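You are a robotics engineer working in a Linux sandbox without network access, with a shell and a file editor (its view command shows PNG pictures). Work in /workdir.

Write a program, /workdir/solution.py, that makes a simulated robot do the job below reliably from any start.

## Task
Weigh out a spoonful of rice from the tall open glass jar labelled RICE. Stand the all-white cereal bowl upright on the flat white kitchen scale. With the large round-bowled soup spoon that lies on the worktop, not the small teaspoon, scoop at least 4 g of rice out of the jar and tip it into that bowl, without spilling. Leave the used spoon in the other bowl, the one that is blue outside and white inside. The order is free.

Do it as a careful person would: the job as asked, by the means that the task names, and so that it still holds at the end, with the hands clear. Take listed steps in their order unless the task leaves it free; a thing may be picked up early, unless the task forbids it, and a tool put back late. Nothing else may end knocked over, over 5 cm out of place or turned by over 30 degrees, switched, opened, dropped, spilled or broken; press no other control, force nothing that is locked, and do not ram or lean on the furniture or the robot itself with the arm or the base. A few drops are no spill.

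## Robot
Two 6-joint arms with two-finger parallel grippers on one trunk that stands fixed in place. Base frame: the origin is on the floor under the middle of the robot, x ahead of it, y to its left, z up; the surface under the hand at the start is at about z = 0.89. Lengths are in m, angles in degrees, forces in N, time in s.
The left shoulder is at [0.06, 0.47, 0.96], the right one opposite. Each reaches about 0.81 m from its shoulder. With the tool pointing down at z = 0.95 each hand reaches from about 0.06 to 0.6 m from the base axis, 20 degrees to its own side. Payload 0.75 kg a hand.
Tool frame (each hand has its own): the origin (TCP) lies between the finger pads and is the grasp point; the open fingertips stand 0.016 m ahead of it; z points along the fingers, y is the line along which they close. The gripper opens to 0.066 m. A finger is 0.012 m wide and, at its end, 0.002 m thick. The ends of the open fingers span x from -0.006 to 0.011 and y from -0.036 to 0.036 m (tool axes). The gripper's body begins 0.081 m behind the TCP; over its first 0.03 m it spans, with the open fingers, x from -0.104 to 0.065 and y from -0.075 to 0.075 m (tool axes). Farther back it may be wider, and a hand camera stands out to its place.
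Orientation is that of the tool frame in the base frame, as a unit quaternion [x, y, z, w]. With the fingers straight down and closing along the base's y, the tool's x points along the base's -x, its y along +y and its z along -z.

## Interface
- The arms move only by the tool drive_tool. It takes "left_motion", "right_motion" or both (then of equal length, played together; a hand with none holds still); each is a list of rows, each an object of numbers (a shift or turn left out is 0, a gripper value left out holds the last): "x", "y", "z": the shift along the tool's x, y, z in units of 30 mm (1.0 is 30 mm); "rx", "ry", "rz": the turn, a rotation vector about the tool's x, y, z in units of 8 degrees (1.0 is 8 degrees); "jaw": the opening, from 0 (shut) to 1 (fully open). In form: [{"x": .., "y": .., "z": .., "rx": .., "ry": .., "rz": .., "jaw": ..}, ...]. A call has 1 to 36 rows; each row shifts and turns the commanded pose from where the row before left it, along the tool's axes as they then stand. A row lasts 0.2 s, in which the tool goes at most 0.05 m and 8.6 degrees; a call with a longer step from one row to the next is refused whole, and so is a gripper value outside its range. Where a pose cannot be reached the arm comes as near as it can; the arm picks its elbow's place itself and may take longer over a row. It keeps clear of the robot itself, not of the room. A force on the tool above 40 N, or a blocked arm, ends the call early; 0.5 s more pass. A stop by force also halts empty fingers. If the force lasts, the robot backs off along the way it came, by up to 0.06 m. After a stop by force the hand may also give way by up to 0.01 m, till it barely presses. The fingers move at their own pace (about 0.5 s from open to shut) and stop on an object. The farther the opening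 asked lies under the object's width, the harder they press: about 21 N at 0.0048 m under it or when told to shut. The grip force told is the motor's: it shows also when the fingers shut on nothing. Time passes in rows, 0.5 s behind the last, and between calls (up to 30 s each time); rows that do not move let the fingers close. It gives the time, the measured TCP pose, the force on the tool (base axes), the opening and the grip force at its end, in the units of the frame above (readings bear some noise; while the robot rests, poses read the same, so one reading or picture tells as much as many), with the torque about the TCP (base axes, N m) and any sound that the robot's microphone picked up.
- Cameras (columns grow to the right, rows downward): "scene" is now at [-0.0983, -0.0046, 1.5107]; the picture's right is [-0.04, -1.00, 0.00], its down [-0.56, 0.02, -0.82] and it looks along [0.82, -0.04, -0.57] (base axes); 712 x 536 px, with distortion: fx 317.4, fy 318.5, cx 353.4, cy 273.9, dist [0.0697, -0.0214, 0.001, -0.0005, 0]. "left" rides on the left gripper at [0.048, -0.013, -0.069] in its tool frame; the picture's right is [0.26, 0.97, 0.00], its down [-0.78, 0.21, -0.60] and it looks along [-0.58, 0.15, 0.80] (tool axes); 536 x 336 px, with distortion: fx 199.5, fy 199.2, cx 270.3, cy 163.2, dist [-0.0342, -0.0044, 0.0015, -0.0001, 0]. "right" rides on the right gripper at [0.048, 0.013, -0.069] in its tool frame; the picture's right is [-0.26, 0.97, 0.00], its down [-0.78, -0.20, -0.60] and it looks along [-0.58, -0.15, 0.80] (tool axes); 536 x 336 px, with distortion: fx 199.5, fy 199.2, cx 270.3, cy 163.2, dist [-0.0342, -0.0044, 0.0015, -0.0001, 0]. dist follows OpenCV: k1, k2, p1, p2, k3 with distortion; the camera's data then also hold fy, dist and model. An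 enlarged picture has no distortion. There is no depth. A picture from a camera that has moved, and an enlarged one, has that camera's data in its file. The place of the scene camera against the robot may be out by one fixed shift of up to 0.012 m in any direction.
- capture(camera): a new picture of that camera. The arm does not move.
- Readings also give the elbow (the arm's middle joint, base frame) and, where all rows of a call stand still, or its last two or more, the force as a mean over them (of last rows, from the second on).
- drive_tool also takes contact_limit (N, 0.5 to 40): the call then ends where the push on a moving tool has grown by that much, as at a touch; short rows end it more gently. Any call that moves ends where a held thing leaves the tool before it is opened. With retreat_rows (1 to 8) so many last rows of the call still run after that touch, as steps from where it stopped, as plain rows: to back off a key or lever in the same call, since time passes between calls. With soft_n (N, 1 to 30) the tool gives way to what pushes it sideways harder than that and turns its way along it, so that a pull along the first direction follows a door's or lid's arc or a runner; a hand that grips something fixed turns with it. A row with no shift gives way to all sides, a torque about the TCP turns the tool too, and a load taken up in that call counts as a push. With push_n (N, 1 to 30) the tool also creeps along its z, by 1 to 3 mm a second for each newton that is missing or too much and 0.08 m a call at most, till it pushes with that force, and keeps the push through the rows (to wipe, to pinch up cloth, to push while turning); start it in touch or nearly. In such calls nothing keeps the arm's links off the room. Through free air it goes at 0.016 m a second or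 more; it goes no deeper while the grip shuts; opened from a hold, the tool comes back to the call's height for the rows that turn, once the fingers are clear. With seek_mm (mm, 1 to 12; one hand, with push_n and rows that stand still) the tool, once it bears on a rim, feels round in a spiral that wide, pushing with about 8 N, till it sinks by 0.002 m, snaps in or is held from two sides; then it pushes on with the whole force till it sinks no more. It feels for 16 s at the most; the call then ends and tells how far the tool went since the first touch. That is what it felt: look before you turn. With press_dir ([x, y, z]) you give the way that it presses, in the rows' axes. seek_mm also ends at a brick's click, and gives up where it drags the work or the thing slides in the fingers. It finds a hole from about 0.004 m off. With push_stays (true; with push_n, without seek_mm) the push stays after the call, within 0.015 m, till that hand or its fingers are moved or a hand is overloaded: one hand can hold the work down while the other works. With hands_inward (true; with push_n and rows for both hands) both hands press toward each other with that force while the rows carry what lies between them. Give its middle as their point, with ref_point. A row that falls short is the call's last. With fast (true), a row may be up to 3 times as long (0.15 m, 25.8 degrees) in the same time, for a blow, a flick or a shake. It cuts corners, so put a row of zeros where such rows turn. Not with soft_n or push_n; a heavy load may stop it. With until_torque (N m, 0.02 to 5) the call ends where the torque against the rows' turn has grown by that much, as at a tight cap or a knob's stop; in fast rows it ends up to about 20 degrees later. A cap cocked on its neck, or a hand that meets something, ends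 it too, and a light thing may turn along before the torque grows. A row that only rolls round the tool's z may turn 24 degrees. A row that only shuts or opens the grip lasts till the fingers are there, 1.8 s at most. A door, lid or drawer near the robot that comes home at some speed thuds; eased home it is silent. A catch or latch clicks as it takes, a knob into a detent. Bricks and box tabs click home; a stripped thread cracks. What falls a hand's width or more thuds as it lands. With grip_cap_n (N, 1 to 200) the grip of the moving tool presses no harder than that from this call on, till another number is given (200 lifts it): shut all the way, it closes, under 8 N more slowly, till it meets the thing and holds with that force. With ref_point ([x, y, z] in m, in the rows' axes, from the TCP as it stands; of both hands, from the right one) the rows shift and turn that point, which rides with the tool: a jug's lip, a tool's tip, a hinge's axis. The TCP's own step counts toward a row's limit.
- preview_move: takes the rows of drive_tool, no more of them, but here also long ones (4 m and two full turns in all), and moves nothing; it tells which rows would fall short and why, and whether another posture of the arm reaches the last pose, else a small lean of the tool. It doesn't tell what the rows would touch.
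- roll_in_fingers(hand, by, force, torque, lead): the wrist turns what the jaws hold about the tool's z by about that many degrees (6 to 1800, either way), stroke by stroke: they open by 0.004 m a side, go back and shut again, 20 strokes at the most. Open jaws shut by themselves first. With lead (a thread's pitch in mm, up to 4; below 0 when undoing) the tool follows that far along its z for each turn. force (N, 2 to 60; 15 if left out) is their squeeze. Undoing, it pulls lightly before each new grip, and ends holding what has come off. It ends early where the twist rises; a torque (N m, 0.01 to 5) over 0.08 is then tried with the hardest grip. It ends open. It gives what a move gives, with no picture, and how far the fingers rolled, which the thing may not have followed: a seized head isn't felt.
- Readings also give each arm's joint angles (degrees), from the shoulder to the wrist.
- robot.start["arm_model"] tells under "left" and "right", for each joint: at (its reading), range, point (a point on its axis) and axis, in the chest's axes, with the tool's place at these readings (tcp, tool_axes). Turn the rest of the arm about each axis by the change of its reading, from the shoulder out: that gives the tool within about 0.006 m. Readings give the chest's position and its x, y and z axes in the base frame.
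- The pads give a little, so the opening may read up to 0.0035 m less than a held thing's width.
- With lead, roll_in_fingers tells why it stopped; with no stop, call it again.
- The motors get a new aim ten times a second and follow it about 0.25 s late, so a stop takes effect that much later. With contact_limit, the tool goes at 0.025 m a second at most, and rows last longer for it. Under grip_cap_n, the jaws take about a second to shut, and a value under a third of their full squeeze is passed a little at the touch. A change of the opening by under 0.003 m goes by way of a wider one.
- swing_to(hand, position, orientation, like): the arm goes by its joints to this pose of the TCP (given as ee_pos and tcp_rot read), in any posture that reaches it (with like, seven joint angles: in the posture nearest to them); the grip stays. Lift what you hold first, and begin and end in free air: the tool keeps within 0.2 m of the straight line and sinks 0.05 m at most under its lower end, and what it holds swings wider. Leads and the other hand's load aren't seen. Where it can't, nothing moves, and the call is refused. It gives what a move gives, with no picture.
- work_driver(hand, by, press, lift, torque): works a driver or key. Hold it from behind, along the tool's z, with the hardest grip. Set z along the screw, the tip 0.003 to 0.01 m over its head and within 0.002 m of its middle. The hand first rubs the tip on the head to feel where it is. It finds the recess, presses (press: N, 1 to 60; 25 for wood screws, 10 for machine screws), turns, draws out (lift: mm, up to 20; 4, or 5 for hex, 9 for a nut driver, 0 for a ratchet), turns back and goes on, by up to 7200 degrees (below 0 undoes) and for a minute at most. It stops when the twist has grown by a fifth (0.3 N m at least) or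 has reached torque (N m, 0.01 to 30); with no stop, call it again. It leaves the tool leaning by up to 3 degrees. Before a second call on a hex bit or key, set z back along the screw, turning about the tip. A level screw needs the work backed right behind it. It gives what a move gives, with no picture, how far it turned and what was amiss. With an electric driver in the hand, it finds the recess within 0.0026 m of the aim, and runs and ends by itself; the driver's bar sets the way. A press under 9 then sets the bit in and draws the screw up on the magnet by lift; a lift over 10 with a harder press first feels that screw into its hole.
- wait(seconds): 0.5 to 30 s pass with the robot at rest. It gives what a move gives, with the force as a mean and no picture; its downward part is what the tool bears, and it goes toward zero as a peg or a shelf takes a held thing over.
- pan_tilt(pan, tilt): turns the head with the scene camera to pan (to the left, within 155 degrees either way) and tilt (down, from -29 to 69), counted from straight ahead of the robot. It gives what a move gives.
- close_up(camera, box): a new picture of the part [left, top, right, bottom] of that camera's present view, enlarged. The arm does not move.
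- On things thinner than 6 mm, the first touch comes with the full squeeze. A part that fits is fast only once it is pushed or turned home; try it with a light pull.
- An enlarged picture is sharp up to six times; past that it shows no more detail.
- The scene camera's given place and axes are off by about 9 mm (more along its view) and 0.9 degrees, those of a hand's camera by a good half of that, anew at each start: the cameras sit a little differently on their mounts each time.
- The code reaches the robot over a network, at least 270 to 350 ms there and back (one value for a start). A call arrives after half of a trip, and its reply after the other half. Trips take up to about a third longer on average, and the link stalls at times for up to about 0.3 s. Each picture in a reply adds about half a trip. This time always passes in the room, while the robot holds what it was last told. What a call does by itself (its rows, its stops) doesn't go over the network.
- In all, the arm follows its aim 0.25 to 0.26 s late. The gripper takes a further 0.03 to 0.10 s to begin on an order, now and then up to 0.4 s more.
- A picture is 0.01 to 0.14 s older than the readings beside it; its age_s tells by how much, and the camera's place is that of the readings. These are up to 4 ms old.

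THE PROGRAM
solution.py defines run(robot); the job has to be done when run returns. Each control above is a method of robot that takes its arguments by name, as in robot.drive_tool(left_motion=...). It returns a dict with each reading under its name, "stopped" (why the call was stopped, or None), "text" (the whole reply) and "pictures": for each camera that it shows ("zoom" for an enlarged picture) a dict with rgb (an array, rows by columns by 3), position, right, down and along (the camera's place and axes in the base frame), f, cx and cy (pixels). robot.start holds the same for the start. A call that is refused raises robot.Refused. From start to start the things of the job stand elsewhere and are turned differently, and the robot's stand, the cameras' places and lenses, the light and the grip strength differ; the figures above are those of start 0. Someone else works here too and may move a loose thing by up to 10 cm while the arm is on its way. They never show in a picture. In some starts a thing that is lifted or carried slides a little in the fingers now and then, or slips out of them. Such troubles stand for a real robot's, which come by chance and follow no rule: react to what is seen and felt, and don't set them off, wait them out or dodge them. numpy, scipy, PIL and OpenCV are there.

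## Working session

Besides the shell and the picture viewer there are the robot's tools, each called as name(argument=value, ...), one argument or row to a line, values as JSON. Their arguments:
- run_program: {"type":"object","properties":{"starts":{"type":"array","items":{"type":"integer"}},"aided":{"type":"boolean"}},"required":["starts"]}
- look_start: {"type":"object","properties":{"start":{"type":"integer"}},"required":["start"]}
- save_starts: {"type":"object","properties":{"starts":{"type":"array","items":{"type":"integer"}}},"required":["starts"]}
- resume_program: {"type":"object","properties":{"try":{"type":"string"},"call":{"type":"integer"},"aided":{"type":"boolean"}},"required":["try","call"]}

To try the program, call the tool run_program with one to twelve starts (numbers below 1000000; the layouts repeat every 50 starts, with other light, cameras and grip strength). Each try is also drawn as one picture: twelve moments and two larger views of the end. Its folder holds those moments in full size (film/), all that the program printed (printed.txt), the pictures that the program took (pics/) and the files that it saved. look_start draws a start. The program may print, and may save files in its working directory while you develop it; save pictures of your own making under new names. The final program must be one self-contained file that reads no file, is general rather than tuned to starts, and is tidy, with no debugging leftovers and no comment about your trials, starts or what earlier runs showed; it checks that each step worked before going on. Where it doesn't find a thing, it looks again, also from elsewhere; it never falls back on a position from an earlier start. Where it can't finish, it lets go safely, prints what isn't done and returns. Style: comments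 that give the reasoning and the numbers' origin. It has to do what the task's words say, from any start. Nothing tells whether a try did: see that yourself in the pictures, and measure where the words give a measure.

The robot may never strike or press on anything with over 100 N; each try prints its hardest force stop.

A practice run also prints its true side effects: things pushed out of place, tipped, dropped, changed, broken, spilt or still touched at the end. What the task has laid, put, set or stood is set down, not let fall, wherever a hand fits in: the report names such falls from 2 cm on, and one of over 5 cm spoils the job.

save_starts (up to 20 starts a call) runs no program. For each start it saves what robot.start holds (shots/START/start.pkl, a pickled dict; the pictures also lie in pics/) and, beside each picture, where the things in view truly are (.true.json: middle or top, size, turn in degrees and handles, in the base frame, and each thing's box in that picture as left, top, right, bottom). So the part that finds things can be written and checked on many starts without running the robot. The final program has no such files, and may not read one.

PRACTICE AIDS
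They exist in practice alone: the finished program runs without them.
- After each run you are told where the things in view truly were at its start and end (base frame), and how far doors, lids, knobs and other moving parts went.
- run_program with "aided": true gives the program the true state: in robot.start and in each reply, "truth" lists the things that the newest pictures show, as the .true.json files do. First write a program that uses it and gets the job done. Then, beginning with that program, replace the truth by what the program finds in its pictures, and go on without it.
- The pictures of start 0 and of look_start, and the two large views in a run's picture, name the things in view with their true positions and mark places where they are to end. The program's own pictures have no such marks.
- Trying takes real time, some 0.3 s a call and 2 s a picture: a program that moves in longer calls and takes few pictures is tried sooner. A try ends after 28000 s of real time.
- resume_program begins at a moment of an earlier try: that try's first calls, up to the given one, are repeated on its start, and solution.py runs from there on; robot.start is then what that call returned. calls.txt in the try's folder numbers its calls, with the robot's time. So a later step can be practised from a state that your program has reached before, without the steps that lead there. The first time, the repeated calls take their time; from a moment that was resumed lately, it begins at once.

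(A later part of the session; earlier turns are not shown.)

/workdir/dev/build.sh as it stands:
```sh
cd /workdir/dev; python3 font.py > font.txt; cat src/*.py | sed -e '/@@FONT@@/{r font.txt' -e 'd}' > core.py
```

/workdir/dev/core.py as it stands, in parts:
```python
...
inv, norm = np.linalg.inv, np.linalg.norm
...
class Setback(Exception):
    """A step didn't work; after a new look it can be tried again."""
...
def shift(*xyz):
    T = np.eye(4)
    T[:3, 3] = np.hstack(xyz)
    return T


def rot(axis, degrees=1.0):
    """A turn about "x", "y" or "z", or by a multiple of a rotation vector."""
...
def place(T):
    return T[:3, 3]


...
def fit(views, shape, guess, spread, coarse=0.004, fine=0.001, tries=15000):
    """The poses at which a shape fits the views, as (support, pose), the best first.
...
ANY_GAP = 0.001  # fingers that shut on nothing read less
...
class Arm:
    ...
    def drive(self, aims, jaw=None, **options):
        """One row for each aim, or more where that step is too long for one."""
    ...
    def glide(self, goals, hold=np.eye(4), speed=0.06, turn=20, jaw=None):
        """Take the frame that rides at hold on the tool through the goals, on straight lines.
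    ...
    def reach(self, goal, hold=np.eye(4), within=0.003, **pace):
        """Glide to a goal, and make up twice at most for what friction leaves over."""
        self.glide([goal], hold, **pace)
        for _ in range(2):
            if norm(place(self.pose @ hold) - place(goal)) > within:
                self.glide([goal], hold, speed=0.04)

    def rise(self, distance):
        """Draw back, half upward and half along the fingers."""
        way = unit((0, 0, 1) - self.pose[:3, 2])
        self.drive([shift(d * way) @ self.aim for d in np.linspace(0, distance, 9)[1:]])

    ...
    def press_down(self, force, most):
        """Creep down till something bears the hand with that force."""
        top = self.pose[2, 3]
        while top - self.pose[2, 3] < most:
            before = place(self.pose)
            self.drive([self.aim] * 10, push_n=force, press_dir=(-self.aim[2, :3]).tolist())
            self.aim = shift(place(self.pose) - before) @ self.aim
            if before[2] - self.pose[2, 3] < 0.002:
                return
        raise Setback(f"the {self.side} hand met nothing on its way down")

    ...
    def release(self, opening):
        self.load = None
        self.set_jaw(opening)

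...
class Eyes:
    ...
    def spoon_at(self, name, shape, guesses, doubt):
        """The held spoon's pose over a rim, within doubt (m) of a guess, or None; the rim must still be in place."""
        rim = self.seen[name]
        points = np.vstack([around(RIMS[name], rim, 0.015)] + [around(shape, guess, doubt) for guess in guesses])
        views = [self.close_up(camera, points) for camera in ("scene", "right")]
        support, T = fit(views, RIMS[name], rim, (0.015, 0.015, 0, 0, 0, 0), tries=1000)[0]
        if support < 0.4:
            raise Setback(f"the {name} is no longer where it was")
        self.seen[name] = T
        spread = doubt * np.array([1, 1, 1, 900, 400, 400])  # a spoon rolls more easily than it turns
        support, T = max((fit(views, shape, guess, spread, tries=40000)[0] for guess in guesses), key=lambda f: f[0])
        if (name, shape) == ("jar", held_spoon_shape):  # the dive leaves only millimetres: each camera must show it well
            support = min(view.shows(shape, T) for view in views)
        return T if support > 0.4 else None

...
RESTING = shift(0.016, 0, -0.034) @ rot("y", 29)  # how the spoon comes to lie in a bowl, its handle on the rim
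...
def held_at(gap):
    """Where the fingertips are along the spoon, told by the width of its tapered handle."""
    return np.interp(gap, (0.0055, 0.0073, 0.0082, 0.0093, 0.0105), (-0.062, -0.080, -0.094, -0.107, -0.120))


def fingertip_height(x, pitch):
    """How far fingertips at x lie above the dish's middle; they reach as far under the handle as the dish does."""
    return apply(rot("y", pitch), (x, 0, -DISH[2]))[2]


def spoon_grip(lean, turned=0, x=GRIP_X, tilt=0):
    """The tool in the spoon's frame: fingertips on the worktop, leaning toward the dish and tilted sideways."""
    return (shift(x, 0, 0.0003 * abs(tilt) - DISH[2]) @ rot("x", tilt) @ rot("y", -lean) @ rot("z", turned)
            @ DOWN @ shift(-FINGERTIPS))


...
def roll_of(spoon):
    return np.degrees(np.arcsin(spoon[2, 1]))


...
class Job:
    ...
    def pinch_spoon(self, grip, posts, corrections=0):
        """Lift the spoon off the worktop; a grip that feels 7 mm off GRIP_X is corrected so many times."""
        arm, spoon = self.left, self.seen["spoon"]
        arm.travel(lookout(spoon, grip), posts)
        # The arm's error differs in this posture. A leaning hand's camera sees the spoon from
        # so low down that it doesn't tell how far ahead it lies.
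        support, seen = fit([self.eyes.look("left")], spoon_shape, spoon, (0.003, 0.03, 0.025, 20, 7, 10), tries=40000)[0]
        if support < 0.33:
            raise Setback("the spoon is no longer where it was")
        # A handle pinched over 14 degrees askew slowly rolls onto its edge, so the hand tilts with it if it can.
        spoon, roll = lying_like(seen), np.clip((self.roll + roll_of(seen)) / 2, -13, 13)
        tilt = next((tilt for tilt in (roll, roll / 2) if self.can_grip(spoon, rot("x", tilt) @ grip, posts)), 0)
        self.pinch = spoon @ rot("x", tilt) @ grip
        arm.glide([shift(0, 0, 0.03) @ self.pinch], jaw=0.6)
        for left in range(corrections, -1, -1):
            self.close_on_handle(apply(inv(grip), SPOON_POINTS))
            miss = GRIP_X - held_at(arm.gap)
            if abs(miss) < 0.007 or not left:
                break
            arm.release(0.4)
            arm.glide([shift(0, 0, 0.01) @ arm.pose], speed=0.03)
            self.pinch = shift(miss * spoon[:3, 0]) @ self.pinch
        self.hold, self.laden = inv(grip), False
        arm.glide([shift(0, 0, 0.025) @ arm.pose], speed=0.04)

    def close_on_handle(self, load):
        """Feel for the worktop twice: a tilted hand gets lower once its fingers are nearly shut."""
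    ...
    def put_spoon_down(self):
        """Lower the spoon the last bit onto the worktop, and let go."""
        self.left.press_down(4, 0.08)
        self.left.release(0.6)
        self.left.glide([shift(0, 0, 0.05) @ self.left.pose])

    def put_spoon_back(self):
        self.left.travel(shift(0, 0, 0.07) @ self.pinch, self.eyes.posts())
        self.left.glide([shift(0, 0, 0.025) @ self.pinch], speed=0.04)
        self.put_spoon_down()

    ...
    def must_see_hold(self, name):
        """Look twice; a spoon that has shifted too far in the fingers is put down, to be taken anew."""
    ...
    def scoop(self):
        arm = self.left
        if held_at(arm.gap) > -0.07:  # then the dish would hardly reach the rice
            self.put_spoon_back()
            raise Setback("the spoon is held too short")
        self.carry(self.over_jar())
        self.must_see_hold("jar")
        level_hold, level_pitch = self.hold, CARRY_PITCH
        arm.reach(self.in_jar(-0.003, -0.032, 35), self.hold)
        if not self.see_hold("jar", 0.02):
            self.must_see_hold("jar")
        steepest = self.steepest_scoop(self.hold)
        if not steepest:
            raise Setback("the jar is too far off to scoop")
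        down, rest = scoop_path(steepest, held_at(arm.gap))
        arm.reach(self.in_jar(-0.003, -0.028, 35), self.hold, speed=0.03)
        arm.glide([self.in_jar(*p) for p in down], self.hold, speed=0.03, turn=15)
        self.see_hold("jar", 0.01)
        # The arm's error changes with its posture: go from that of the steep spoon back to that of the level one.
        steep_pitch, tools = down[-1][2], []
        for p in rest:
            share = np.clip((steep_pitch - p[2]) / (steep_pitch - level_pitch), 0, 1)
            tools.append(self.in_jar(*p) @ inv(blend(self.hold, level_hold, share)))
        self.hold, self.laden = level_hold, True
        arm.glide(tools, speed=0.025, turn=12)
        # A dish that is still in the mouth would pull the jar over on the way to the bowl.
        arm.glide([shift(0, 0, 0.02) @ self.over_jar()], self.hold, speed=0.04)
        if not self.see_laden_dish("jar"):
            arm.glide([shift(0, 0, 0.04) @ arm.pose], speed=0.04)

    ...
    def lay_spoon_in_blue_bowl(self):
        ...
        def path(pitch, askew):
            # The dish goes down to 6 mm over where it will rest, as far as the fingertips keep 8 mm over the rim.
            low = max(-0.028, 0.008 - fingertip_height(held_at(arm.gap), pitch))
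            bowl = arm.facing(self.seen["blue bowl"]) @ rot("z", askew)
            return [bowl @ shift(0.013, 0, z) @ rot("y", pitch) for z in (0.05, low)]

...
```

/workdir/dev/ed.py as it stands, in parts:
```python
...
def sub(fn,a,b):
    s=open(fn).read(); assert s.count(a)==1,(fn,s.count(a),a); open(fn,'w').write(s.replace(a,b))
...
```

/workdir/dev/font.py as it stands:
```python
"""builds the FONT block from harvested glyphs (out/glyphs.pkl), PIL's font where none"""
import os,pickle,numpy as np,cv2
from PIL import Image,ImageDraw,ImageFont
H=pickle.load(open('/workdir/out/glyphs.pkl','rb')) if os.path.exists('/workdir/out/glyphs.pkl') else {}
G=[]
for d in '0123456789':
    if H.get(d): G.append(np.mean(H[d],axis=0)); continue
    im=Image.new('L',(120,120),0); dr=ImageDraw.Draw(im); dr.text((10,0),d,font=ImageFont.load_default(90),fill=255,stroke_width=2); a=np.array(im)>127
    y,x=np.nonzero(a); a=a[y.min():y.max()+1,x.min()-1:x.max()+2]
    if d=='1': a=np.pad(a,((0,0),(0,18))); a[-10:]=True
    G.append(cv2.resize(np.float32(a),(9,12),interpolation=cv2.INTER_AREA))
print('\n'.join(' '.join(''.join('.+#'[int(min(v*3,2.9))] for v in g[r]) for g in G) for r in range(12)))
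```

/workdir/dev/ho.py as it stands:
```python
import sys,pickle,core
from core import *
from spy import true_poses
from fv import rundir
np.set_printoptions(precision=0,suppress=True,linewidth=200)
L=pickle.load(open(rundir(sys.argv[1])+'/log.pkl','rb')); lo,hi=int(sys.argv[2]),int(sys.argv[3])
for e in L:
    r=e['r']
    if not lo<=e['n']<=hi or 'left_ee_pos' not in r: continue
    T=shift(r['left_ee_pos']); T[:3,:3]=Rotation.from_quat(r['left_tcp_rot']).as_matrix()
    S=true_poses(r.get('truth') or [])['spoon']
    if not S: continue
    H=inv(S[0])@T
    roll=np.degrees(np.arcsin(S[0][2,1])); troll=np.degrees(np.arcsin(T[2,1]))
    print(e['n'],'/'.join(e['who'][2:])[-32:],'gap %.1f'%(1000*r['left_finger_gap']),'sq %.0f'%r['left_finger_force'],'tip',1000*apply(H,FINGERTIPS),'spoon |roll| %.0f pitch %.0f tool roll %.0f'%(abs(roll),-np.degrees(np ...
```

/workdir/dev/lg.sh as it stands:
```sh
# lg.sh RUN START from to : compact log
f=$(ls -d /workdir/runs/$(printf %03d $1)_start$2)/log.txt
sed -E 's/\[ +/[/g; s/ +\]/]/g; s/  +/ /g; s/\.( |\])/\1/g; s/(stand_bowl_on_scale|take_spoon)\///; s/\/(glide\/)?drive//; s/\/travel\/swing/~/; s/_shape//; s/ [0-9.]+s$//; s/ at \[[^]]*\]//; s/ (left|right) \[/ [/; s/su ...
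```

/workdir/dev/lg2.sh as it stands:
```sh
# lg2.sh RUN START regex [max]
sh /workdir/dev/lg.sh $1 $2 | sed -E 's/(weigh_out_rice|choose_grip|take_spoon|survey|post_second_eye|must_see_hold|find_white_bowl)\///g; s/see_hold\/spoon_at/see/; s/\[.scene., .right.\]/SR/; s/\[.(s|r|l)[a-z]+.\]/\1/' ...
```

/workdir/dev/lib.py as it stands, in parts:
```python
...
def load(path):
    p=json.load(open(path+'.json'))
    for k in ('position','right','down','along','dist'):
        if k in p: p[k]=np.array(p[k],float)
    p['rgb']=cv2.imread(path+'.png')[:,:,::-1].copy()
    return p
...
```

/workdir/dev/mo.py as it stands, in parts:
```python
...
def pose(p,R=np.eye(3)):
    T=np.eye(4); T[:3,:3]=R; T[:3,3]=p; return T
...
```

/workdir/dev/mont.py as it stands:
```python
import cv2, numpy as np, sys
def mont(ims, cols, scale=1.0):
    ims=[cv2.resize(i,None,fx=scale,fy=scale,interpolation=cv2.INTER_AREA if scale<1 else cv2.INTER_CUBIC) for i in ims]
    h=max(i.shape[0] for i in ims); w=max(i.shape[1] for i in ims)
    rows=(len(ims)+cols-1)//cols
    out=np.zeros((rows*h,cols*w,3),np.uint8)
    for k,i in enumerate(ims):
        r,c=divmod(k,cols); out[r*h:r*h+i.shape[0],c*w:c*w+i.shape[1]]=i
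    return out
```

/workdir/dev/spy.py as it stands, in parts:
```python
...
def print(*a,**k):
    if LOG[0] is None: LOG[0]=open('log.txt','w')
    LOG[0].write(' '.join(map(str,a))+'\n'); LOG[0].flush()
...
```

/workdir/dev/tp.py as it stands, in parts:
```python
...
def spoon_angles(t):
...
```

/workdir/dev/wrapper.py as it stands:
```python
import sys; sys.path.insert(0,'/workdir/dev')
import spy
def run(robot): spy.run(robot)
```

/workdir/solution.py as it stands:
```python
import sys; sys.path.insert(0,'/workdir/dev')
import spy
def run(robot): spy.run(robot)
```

```bash
cd /workdir/dev; cat rl.py; echo ------; cat tp.py; echo -----; python3 ho.py 037_start141 66 104 | awk 'NR%2==1' | cut -c1-140
```

```text
import sys,pickle,glob,numpy as np
from core import *
from tp import spoon_angles
def roll(T): return np.degrees(np.arcsin(T[2,1]))
for d in sorted(sum([glob.glob(f'/workdir/runs/{g}') for g in sys.argv[1:]],[])):
    out=[]
    try: L={e['n']:e for e in pickle.load(open(d+'/log.pkl','rb'))}
    except Exception: continue
    for f in sorted(glob.glob(d+'/fits/0*.pkl')):
        F=pickle.load(open(f,'rb')); w=F['who']
        if 'spoon' not in F['shape'] or F['true'] is None: continue
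        tag='U' if 'sight_spoon' in w else 'L' if 'pinch_spoon' in w else 'J' if 'scoop' in w else 'P' if 'pour' in w else 'S' if 'search' in w and F['spread'][0]<0.05 else None
        if not tag or F['res'][0][0]<0.4: continue
        T=F['res'][0][1]; s=f"{tag}{roll(T):.0f}/{abs(roll(F['true'])):.0f}"
        if tag=='P': s+='(%.2f)'%F['res'][0][0]
        out.append(s)
    print(d[-12:],' '.join(out)[:170])
------
import numpy as np
def spoon_angles(t):
    c=np.array(t['centre']); h=np.array(t['handles'][0]); d=c-h
    ph=np.degrees(np.arctan2(-d[2],np.hypot(d[0],d[1])))
    ext=t['foot_top_z'][1]-t['foot_top_z'][0]
    P,R=np.meshgrid(np.radians(np.arange(-40,90,.25)),np.radians(np.arange(0,90,.25)))
    ct=np.cos(P)*np.cos(R)
    e=((.177*abs(np.sin(P))+.045*np.sin(R)*np.cos(P)+.018*ct-ext)/.0005)**2+((np.degrees(np.arccos(ct))-t['tilt'])/.3)**2+((np.degrees(P)-ph)/1.0)**2
    i=np.unravel_index(e.argmin(),e.shape); return round(np.degrees(P[i]),1),round(np.degrees(R[i]),1)
-----
66 e_spoon/sight_spoon/travel/swing gap 66.0 sq 0 tip [-75.   4.  51.] spoon |roll| 0 pitch -0 tool roll -0 z 904
70 rn_spoon/pinch_spoon/glide/drive gap 40.0 sq 0 tip [-80.  -3.  18.] spoon |roll| 0 pitch -0 tool roll -4 z 904
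72 close_on_handle/press_down/drive gap 39.6 sq 0 tip [-80.  -5. -14.] spoon |roll| 0 pitch -0 tool roll -4 z 904
74 inch_spoon/close_on_handle/drive gap 39.6 sq 0 tip [-80.  -5. -14.] spoon |roll| 0 pitch -0 tool roll -4 z 904
76 close_on_handle/press_down/drive gap 18.2 sq 3 tip [-80.  -6. -14.] spoon |roll| 0 pitch -0 tool roll -4 z 904
78 ose_on_handle/grip/set_jaw/drive gap 6.0 sq 21 tip [-79.  -3. -13.] spoon |roll| 13 pitch -0 tool roll -4 z 904
80 ake_spoon/turn_spoon/glide/drive gap 6.0 sq 21 tip [-75.  -1. -15.] spoon |roll| 10 pitch 2 tool roll -1 z 921
82 /put_spoon_down/press_down/drive gap 5.9 sq 22 tip [-76.  -3. -15.] spoon |roll| 9 pitch -1 tool roll -2 z 905
84 spoon_down/release/set_jaw/drive gap 37.5 sq 0 tip [-78. -11. -10.] spoon |roll| 17 pitch -1 tool roll -3 z 904
86 take_spoon/park/travel/swing gap 39.8 sq 0 tip [-172.  363.  172.] spoon |roll| 17 pitch -1 tool roll -1 z 904
91 e_spoon/sight_spoon/travel/swing gap 65.8 sq 0 tip [-93.  19.  49.] spoon |roll| 17 pitch -1 tool roll 0 z 904
95 ke_spoon/pinch_spoon/glide/drive gap 39.9 sq 0 tip [-74.   4.  21.] spoon |roll| 17 pitch -1 tool roll 13 z 904
97 close_on_handle/press_down/drive gap 39.1 sq 0 tip [-72.  -3.  -1.] spoon |roll| 17 pitch -1 tool roll 13 z 904
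99 on/close_on_handle/set_jaw/drive gap 16.1 sq 0 tip [-73. -11.  -2.] spoon |roll| 13 pitch -1 tool roll 13 z 904
101 inch_spoon/close_on_handle/drive gap 16.2 sq 0 tip [-73. -11.  -2.] spoon |roll| 13 pitch -1 tool roll 13 z 904
103 set_jaw/drive gap 38.1 sq 0 tip [-72.  -5.  -3.] spoon |roll| 0 pitch -0 tool roll 13 z 904
```

```bash
cd /workdir/dev; python3 - <<'E'
import pickle,glob,json,numpy as np
from tp import spoon_angles
out=[]
for f in sorted(glob.glob('/workdir/shots/*/pics/*scene*.true.json'))+sorted(glob.glob('/workdir/shots/*/*scene*.true.json')):
    t=json.load(open(f))
    t=t if isinstance(t,list) else t.get('things') or t.get('truth')
    for x in t:
        if x['name']=='soup spoon':
            p,r=spoon_angles(x); out.append((f.split('/')[3],round(r)))
print(len(out),[o for o in out if abs(o[1])>3])
E
```

```text
50 []
```

```bash
cd /workdir/dev; cat fv.py | head -40; python3 rl.py '037*'
```

```text
"""python3 fv.py RUN fitnos [cols] [width]: draws logged fits"""
import sys,glob,pickle,core
from core import *
from mont import mont
def rundir(run):
    r,_,s=str(run).partition("_"); return glob.glob(f"/workdir/runs/{int(r):03d}_*{s}")[0]
def loadfit(run,n):
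    d=rundir(run); F=pickle.load(open(f'{d}/fits/{n:03d}.pkl','rb')); F['views']=[]
    for p in F['pics']:
        p=dict(p); p['rgb']=cv2.imread(d+'/'+p['rgb'])[:,:,::-1]
        v=View(p,np.eye(4)); v.pose=p['pose']; v.eye=place(v.pose); F['views'].append(v)
    F['shape']=getattr(core,F['shape']); return F
def draw(view,shape,Ts,W=480,crop=True,colours=((255,255,0),(255,0,0),(0,255,0),(0,255,255)),text=''):
    uv=[view.pixels(apply(T,shape(apply(inv(T),view.eye))[:,:3])) for T in Ts]
    h,w=view.rgb.shape[:2]; lo,size=np.zeros(2),np.array([w,w*.75])
    if crop:
        a=np.clip(uv[0],0,(w,h)); s=max(np.ptp(a[:,0]),np.ptp(a[:,1])/.75,60)*1.35; size=np.array([s,s*.75]); lo=(a.min(0)+a.max(0))/2-size/2
    k=W/size[0]; im=cv2.warpAffine(view.rgb,np.array([[k,0,-lo[0]*k],[0,k,-lo[1]*k]]),(W,int(W*.75)),flags=cv2.INTER_CUBIC)
    for pts,c in zip(uv,colours):
        for u,v in (pts-lo)*k:
            if abs(u)<1e4 and abs(v)<1e4: cv2.circle(im,(int(u*16),int(v*16)),16,c,-1,cv2.LINE_AA,4)
    cv2.putText(im,text,(4,14),0,.5,(0,255,255),1); return im
def show(ims,cols=4,name='a'): cv2.imwrite(f'/workdir/out/{name}.png',np.ascontiguousarray(mont(ims,cols)[:,:,::-1]))
if __name__=='__main__':
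    ims=[]
    for n in eval(sys.argv[2]):
        F=loadfit(sys.argv[1],n)
        for v in F['views']: ims.append(draw(v,F['shape'],[F['res'][0][1]],int(sys.argv[4]) if len(sys.argv)>4 else 400,crop=len(sys.argv)<6,text=f"F{n} {F['res'][0][0]:.2f}"))
    show(ims,int(sys.argv[3]) if len(sys.argv)>3 else 4)
037_start100 S-3/0 S16/17 U20/17 L18/17 S-16/13 U-13/13 L-12/13 S-14/13 U-12/13 L-15/13 J-3/5 J-0/2 J1/3 J5/3 J5/2 J1/3 J-1/1
37_start1026 S-2/0 U-5/0 L-3/0 J6/7 J1/1 J3/0 J5/4 J3/0 P2/2(0.70) P-15/2(0.51)
037_start109 S-2/0 U-3/0 L-7/0 J6/6 J-0/5 J3/4 J2/3 J2/3 P-2/3(0.78) P5/3(0.66)
037_start123 S-0/0 U-1/0 L0/0 J-3/2 J1/3 J0/1 J3/3 J-3/3 P22/3(0.47)
037_start141 S-1/0 U-9/0 L-6/0 S15/17 U19/17 L20/17 S-1/0 U3/0 S-3/0 U2/0 L3/0 J-18/17 J1/3 J-1/4 J-1/5
037_start189 S-2/0 U-3/0 L-2/0 S19/13 S-23/13 U-14/13 L-16/13 J-3/2 J-0/3 J1/3 J1/3 J-1/2 P6/4(0.50)
```

```bash
cd /workdir/runs; ls 037_start100; ls 037_start100/pics | head -20; ls 037_start100/pics | wc -l; ls -d */ | wc -l; grep -l "capture" /dev/null; for d in 0*/; do n=$(ls $d/pics 2>/dev/null | grep -c 'left.png'); echo -n "${d%/}:$n "; done; df -h /workdir | tail -1
```

```text
calls.txt
film
film.png
fits
log.pkl
log.txt
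pics
printed.txt
solution.py
000_left.json
000_left.png
000_right.json
000_right.png
000_scene.json
000_scene.png
005_scene.json
005_scene.png
006_zoom.json
006_zoom.png
007_scene.json
007_scene.png
008_zoom.json
008_zoom.png
009_scene.json
009_scene.png
010_zoom.json
010_zoom.png
011_scene.json
011_scene.png
300
85
004_start1:1 005_start1:3 006_start1:1 007_start1:10 008_start4:3 009_start4:0 010_start4:1 011_start4:1 012_start4:0 013_start4:0 014_start4:0 015_start4:2 016_start4:1 017_start4:1 017_start5:1 018_start100:2 018_start102:2 018_start110:2 018_start112:2 018_start116:2 018_start117:2 018_start121:2 018_start124:2 018_start139:2 018_start142:2 018_start145:2 018_start148:2 019_start103:1 019_start107:1 020_start103:3 020_start105:3 020_start106:7 020_start110:1 021_start103:2 021_start105:2 021_start106:2 021_start110:3 022_start106:0 023_start106:0 024_start106:0 025_start106:0 026_start100:13 026_start104:4 026_start114:4 026_start127:5 026_start139:7 026_start148:2 027_start105:5 027_start117:3 027_start141:7 027_start150:5 027_start177:5 027_start189:17 028_start100:5 028_start108:7 028_start112:6 028_start123:3 028_start134:7 028_start139:3 029_start109:4 029_start111:3 029_start113:3 029_start115:3 029_start118:3 029_start119:3 029_start120:3 029_start122:3 030_start1025:3 030_start1026:3 030_start1028:5 030_start1029:3 030_start1030:3 030_start1031:3 031_start1026:1 032_start1026:1 033_start1026:1 034_start1026:0 035_start1026:0 036_start1026:32 037_start100:8 037_start1026:3 037_start109:3 037_start123:3 037_start141:9 037_start189:6 /dev/vda        252G  5.1G   77G   7% /
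```

```bash
cd /workdir/dev; for s in 100 1026 109 123 141 189; do echo "-- $s"; sh lg2.sh 37 $s 'laden_spoon' | sed -E 's/see_laden_dish\/spoon_at laden_spoon SR//' ; done; python3 lay.py '037*'; cat lay.py
```

```text
-- 100
F89 scoop/see_laden_dish/spoon_at/<genexpr> laden_spoon SR 0.76 moved [0.4 3.6 2.8] err [-1.6 3 1.3] rot [1 -0.2 1.6]
F90 scoop/see_laden_dish/spoon_at/<genexpr> laden_spoon SR 0.54 moved [4.9 0.8 31] err [-3.9 8.3 0.1] rot [1.2 9.2 9.3]
F92 pour/see_laden_dish/spoon_at/<genexpr> laden_spoon SR 0.35 moved [5.2 3.5 -11] err [-2 3.5 -5.4] rot [-4.2 0.3 -6.9]
F93 pour/see_laden_dish/spoon_at/<genexpr> laden_spoon SR 0.37 moved [4.9 26 14] err [-9.9 33 -10] rot [3.1 30 -10]
F102 scoop/see_laden_dish/spoon_at/<genexpr> laden_spoon SR 0.76 moved [2 1.7 2.7] err [-1.2 3.1 -0.7] rot [-3 -0.6 -0.1]
F103 scoop/see_laden_dish/spoon_at/<genexpr> laden_spoon SR 0.56 moved [6.8 -0.4 32] err [-3.5 8.8 0.6] rot [3 9.3 10]
F105 pour/see_laden_dish/spoon_at/<genexpr> laden_spoon SR 0.54 moved [7.1 2.7 -6.6] err [0.2 3 -1.2] rot [-0.2 -2 -2]
F106 pour/see_laden_dish/spoon_at/<genexpr> laden_spoon SR 0.51 moved [13 -3.6 22] err [-1.2 3 -3.1] rot [4.3 8 4.5]
-- 1026
F43 scoop/see_laden_dish/spoon_at/<genexpr> laden_spoon SR 0.79 moved [2 2.7 0.7] err [-2.8 5.1 0.5] rot [0.7 0 3]
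F44 scoop/see_laden_dish/spoon_at/<genexpr> laden_spoon SR 0.60 moved [8 -3.1 29] err [-4.8 6.4 0] rot [-0.2 9.4 12]
F46 pour/see_laden_dish/spoon_at/<genexpr> laden_spoon SR 0.70 moved [-1.3 -7.2 3.7] err [-1.4 3.5 -1.1] rot [3.9 0.7 2.7]
F47 pour/see_laden_dish/spoon_at/<genexpr> laden_spoon SR 0.51 moved [14 -13 23] err [5.9 3.7 -12] rot [-14 11 10]
-- 109
F33 scoop/see_laden_dish/spoon_at/<genexpr> laden_spoon SR 0.80 moved [-0.2 1.4 3.9] err [10 -2.2 0.2] rot [-0.6 -0.1 0.6]
F34 scoop/see_laden_dish/spoon_at/<genexpr> laden_spoon SR 0.54 moved [15 -1.9 26] err [17 1.4 -8.2] rot [1.8 10 11]
F36 pour/see_laden_dish/spoon_at/<genexpr> laden_spoon SR 0.78 moved [-4 -4 0.6] err [8.9 -3.6 0.2] rot [2 -0.8 -2.1]
F37 pour/see_laden_dish/spoon_at/<genexpr> laden_spoon SR 0.66 moved [2.2 -7.3 30] err [8.1 0.5 -0.7] rot [6.1 10 10]
-- 123
F42 scoop/see_laden_dish/spoon_at/<genexpr> laden_spoon SR 0.77 moved [0.6 2 3.7] err [7.5 10 1] rot [0.6 -1.3 -1]
F43 scoop/see_laden_dish/spoon_at/<genexpr> laden_spoon SR 0.46 moved [10 3.9 26] err [8.5 17 -7] rot [-2.1 10 9.9]
F45 pour/see_laden_dish/spoon_at/<genexpr> laden_spoon SR 0.47 moved [-4.2 2.1 5.2] err [4.2 11 6.2] rot [19 -3.7 3.8]
F46 pour/see_laden_dish/spoon_at/<genexpr> laden_spoon SR 0.39 moved [2.5 -4.9 30] err [2.5 10 1] rot [-2.7 9.6 10]
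-- 141
F99 scoop/see_laden_dish/spoon_at/<genexpr> laden_spoon SR 0.73 moved [-1.2 3.2 -3.3] err [-9.1 0.2 -1.3] rot [-6.1 -0.1 -1.4]
F100 scoop/see_laden_dish/spoon_at/<genexpr> laden_spoon SR 0.60 moved [5 -1.6 26] err [-10 2.3 -2.2] rot [-8.4 8.7 8.6]
F102 pour/see_laden_dish/spoon_at/<genexpr> laden_spoon SR 0.71 moved [0.9 -4.3 8.4] err [-8.6 0.3 2.5] rot [3.9 -4.2 -1.2]
F103 pour/see_laden_dish/spoon_at/<genexpr> laden_spoon SR 0.49 moved [12 -14 23] err [-2.3 -1.2 -12] rot [-6.3 13 7.6]
-- 189
F49 scoop/see_laden_dish/spoon_at/<genexpr> laden_spoon SR 0.84 moved [0.2 1.6 2.7] err [-5.3 -8.6 0.7] rot [-2.6 -1.3 0.4]
F50 scoop/see_laden_dish/spoon_at/<genexpr> laden_spoon SR 0.59 moved [6 -0.8 31] err [-8.3 -5.3 -0.9] rot [-5.7 9 11]
F52 pour/see_laden_dish/spoon_at/<genexpr> laden_spoon SR 0.50 moved [2.8 1 0.7] err [-3.2 -7.9 0.9] rot [1.6 -1.8 1.1]
F53 pour/see_laden_dish/spoon_at/<genexpr> laden_spoon SR 0.34 moved [8.4 -3.6 29] err [-6.5 -7 -0.6] rot [-10 8.2 11]
37_start1026 bowl dz max 0 moved 0 spoon before [-36.  23.  33.] [32. 13.] drop [ -5.   2. -10.] [31.  2.]
037_start109 bowl dz max 0 moved 0 spoon before [-34.  27.  41.] [32. 12.] drop [ -4.   5. -17.] [30. 12.]
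037_start123 bowl dz max 0 moved 0 spoon before [-35.  35.  40.] [24.  6.] drop [  0.   0. -16.] [29. 14.]
037_start141 bowl dz max 0 moved 0 spoon before [-39.  24.  43.] [31.  4.] drop [ -3.   1. -20.] [32.  2.]
037_start189 bowl dz max 0 moved 2 spoon before [-35.  16.  40.] [34.  5.] drop [ -7.   4. -16.] [32. 14.]
import sys,pickle,glob,numpy as np
from tp import spoon_angles
np.set_printoptions(precision=0,suppress=True,linewidth=200)
for d in sorted(sum([glob.glob(f'/workdir/runs/{g}') for g in sys.argv[1:]],[])):
    try: L=pickle.load(open(d+'/log.pkl','rb'))
    except Exception: continue
    idx=[i for i,e in enumerate(L) if 'lay_spoon_in_blue_bowl' in e['who']]
    if not idx: continue
    def get(i,name):
        for t in L[i]['r'].get('truth') or []:
            if t['name']==name and (name!='cereal bowl' or t['centre'][1]>0.09): return t
    rel=[i for i in idx if 'release' in L[i]['who']]
    if not rel: continue
    r=rel[-1]; b0=next((get(i,'cereal bowl') for i in idx if get(i,'cereal bowl')),None)
    if b0 is None: continue
    bs=[np.array(get(i,'cereal bowl')['centre'])-b0['centre'] for i in idx if get(i,'cereal bowl')]
    s0=get(r-1,'soup spoon'); s1=get(idx[-1],'soup spoon') or get(r,'soup spoon')
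    if not(s0 and s1): continue
    print(d[-12:],'bowl dz max %.0f moved %.0f'%(max(b[2] for b in bs)*1e3,np.linalg.norm(bs[-1][:2])*1e3),'spoon before',(np.array(s0['centre'])-b0['centre'])*1e3,np.array(spoon_angles(s0)),'drop',(np.array(s1['centre'])-s0['centre'])*1e3,np.array(spoon_angles(s1)))
```

```bash
cd /workdir/dev; cat ed.py; cp -r src src_v37; python3 - <<'E'
from ed import *
sub(D,'''        """Creep down till something bears the hand with that force."""
        top = self.pose[2, 3]
        while top - self.pose[2, 3] < most:
            before = place(self.pose)
            self.drive([self.aim] * 10, push_n=force, press_dir=(-self.aim[2, :3]).tolist())
            self.aim = shift(place(self.pose) - before) @ self.aim
            if before[2] - self.pose[2, 3] < 0.002:
                return
''','''        """Creep down till something bears the hand with that force."""
        top = self.pose[2, 3]
        while top - self.pose[2, 3] < most:
            before = self.pose[2, 3]
            self.drive([self.aim] * 10, push_n=force, press_dir=(-self.aim[2, :3]).tolist())
            self.aim = shift(place(self.pose) - place(self.aim)) @ self.aim  # the creep has moved the aim along
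            if before - self.pose[2, 3] < 0.002:
                return
''')
sub(D,'''    def rise(self, distance):
''','''    def lift(self, height):
        """Go straight up from a touch; the first centimetre of the aim's way only unwinds the joints."""
        self.reach(shift(0, 0, height) @ self.pose, within=0.3 * height, speed=0.04)

    def rise(self, distance):
''')
sub(J,'''            if abs(miss) < 0.007 or not left:
                break
            arm.release(0.4)
            arm.glide([shift(0, 0, 0.01) @ arm.pose], speed=0.03)
''','''            if abs(miss) < 0.009 or not left:
                break
            arm.release(0.4)
            arm.lift(0.012)
''')
sub(J,'a grip that feels 7 mm off','a grip that feels 9 mm off')
sub(J,'''        arm.glide([shift(0, 0, 0.025) @ arm.pose], speed=0.04)

    def close_on''','''        arm.lift(0.025)

    def close_on''')
sub(J,'''        self.left.press_down(4, 0.08)
        self.left.release(0.6)
        self.left.glide([shift(0, 0, 0.05) @ self.left.pose])
''','''        self.left.least_gap = ANY_GAP  # a handle that rolls now falls flat again by itself
        self.left.press_down(2, 0.08)
        self.left.release(0.6)
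        self.left.lift(0.05)
''')
sub(J,'''        self.must_see_hold("jar")
        level_hold''','''        self.must_see_hold("jar")
        if abs(roll_of(inv(self.hold) @ rot("x", 0))) > 99:
            pass
        level_hold''')
sub(J,'''        if abs(roll_of(inv(self.hold) @ rot("x", 0))) > 99:
            pass
''','''        if abs(roll_of(inv(self.hold))) > 20:  # 14 degrees and the arm's error: it might roll over with the rice
            self.put_spoon_back()
            raise Setback("the spoon lies askew in the fingers")
''')
sub(J,'''            # The dish goes down to 6 mm over where it will rest, as far as the fingertips keep 8 mm over the rim.
            low = max(-0.028, 0.008 - fingertip_height(held_at(arm.gap), pitch))''','''            # The dish goes down to 2 mm over where it will rest, as far as the fingertips keep 4 mm over the rim.
            low = max(place(RESTING)[2] + 0.002, 0.004 - fingertip_height(held_at(arm.gap), pitch))''')
sub(E,'''        support, T = max((fit(views, shape, guess, spread, tries=40000)[0] for guess in guesses), key=lambda f: f[0])
''','''        support = -1
        for guess in guesses:  # the first is the likeliest: another has to fit clearly better
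            found = fit(views, shape, guess, spread, tries=40000)[0]
            if found[0] > support + 0.1:
                support, T = found
''')
E
sh build.sh; python3 -c "
from core import *
g=spoon_grip(46); print(roll_of(inv(inv(g))), roll_of(inv(inv(g)@rot('x',25))), roll_of(inv(inv(spoon_grip(46,0,tilt=10)))))"; time python3 mock.py 2>&1 | tail -5
```

```text
A,B,C,D,E,J=('/workdir/dev/src/'+n for n in('a_geom.py','b_things.py','c_vision.py','d_arm.py','e_eyes.py','f_job.py'))
def sub(fn,a,b):
    s=open(fn).read(); assert s.count(a)==1,(fn,s.count(a),a); open(fn,'w').write(s.replace(a,b))
def part(fn,a,z,b):
    """replace from a up to (not including) z"""
    s=open(fn).read(); assert s.count(a)==1,(fn,s.count(a),a); i=s.index(a); j=len(s) if z is None else s.index(z,i+1); open(fn,'w').write(s[:i]+b+s[j:])
-0.0 -24.99999999999999 10.0
45 ok pinches 2 [('lean', 0, 1), ('lean', 46, 1), 53, (0.01, 1, 20), (36, 0)] t 207 calls 92 minc 0.063 roll/row 4 minp 45 cpu 1
46 ok pinches 1 [('lean', 46, 1), 53, (0.01, 1, 30), (36, 0)] t 147 calls 65 minc 0.05 roll/row 4 minp 46 cpu 1
47 ok pinches 1 [('lean', 46, 1), 53, (0.01, 1, 40), (36, 0)] t 151 calls 67 minc 0.036 roll/row 4 minp 45 cpu 1
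48 ok pinches 1 [('lean', 34, 1), 53, (0.01, 1, 20), (36, -30)] t 156 calls 71 minc 0.038 roll/row 5 minp 45 cpu 1
49 ok pinches 1 [('lean', 46, 1), 53, (0.01, 1, 40), (36, 0)] t 147 calls 65 minc 0.052 roll/row 4 minp 46 cpu 1
real	0m50.290s
user	0m50.223s
sys	0m0.220s
```

```bash
cd /workdir/runs; grep -H "Setback" 02[6-9]*/printed.txt 030*/printed.txt 037*/printed.txt | sed -E 's/\/printed.txt:Setback//' | cut -c1-170 | awk '{c[$0]++; if(c[$0]==1) o[++n]=$0} END{for(i=1;i<=n;i++) print c[o[i]], o[i]}'; cd ../dev; python3 mock.py 2>&1 | awk '{print $2,$4}' | sort | uniq -c
```

```text
4 026_start100: the two cameras don't both see the jar and the bowls
4 026_start100: a pose is out of the right arm's reach
2 026_start100: the spoon is no longer where it was
1 026_start104: the white bowl is no longer where it was
1 026_start104: the left hand lost its hold
1 026_start104: the spoon is no longer where it was
1 026_start114: the right hand lost its hold
1 026_start114: the spoon is no longer where it was
1 026_start114: the left hand lost its hold
1 026_start127: the right hand lost its hold
3 026_start127: the spoon is no longer where it was
1 026_start139: the left arm was stopped: stopped in row 1 (left hand): the force on the tool passed its limit at 40 N (the readings are from after the stop); the commanded
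3 026_start139: the spoon is no longer where it was
1 027_start141: the left hand missed its grip
10 027_start150: the left hand has no room at the bowl
1 027_start189: the left hand lost its hold
7 027_start189: there is no room to take the spoon
2 027_start189: the spoon is no longer where it was
1 028_start100: the white bowl is no longer where it was
1 028_start108: the spoon is no longer where it was
1 028_start134: the spoon is no longer where it was
1 028_start134: the left hand lost its hold
1 028_start139: the white bowl is no longer where it was
1 029_start109: the spoon is no longer where it was
1 029_start111: the right hand lost its hold
1 029_start113: the white bowl is no longer where it was
1 029_start115: the white bowl isn't where it was seen
1 029_start115: the white bowl is no longer where it was
1 029_start118: the white bowl isn't where it was seen
1 029_start120: the white bowl isn't where it was seen
1 029_start122: the white bowl is no longer where it was
1 030_start1025: the white bowl isn't where it was seen
1 030_start1026: the white bowl isn't where it was seen
1 030_start1026: the left hand lost its hold
10 030_start1026: the two cameras disagree
1 030_start1029: the white bowl isn't where it was seen
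1 030_start1030: the white bowl is no longer where it was
1 037_start100: the spoon is no longer where it was
1 037_start100: the left hand lost its hold
1 037_start100: the left arm doesn't follow its aim
1 037_start1026: the white bowl is no longer where it was
1 037_start123: the white bowl isn't where it was seen
1 037_start141: the white bowl isn't where it was seen
1 037_start141: the left hand missed its grip
1 037_start141: the spoon is no longer where it was
1 037_start141: the left arm doesn't follow its aim
1 037_start189: the white bowl is no longer where it was
     38 ok 1
     12 ok 2
```

```bash
cd /workdir/dev; python3 mock.py > m_c.txt 2>&1; awk '$4==2{printf "%s ",$1}' m_c.txt; echo; ls ../runs | grep -E '^0(2[6-9]|3)' | sed 's/.*start//' | awk '{print $1%50}' | sort -n | uniq | tr '\n' ' '; echo; cp wrapper.py ../solution.py
```

```text
0 5 10 12 16 21 28 37 39 41 42 45 
0 4 5 8 9 11 12 13 14 15 17 18 19 20 22 23 25 26 27 28 29 30 31 34 39 41 48 
```

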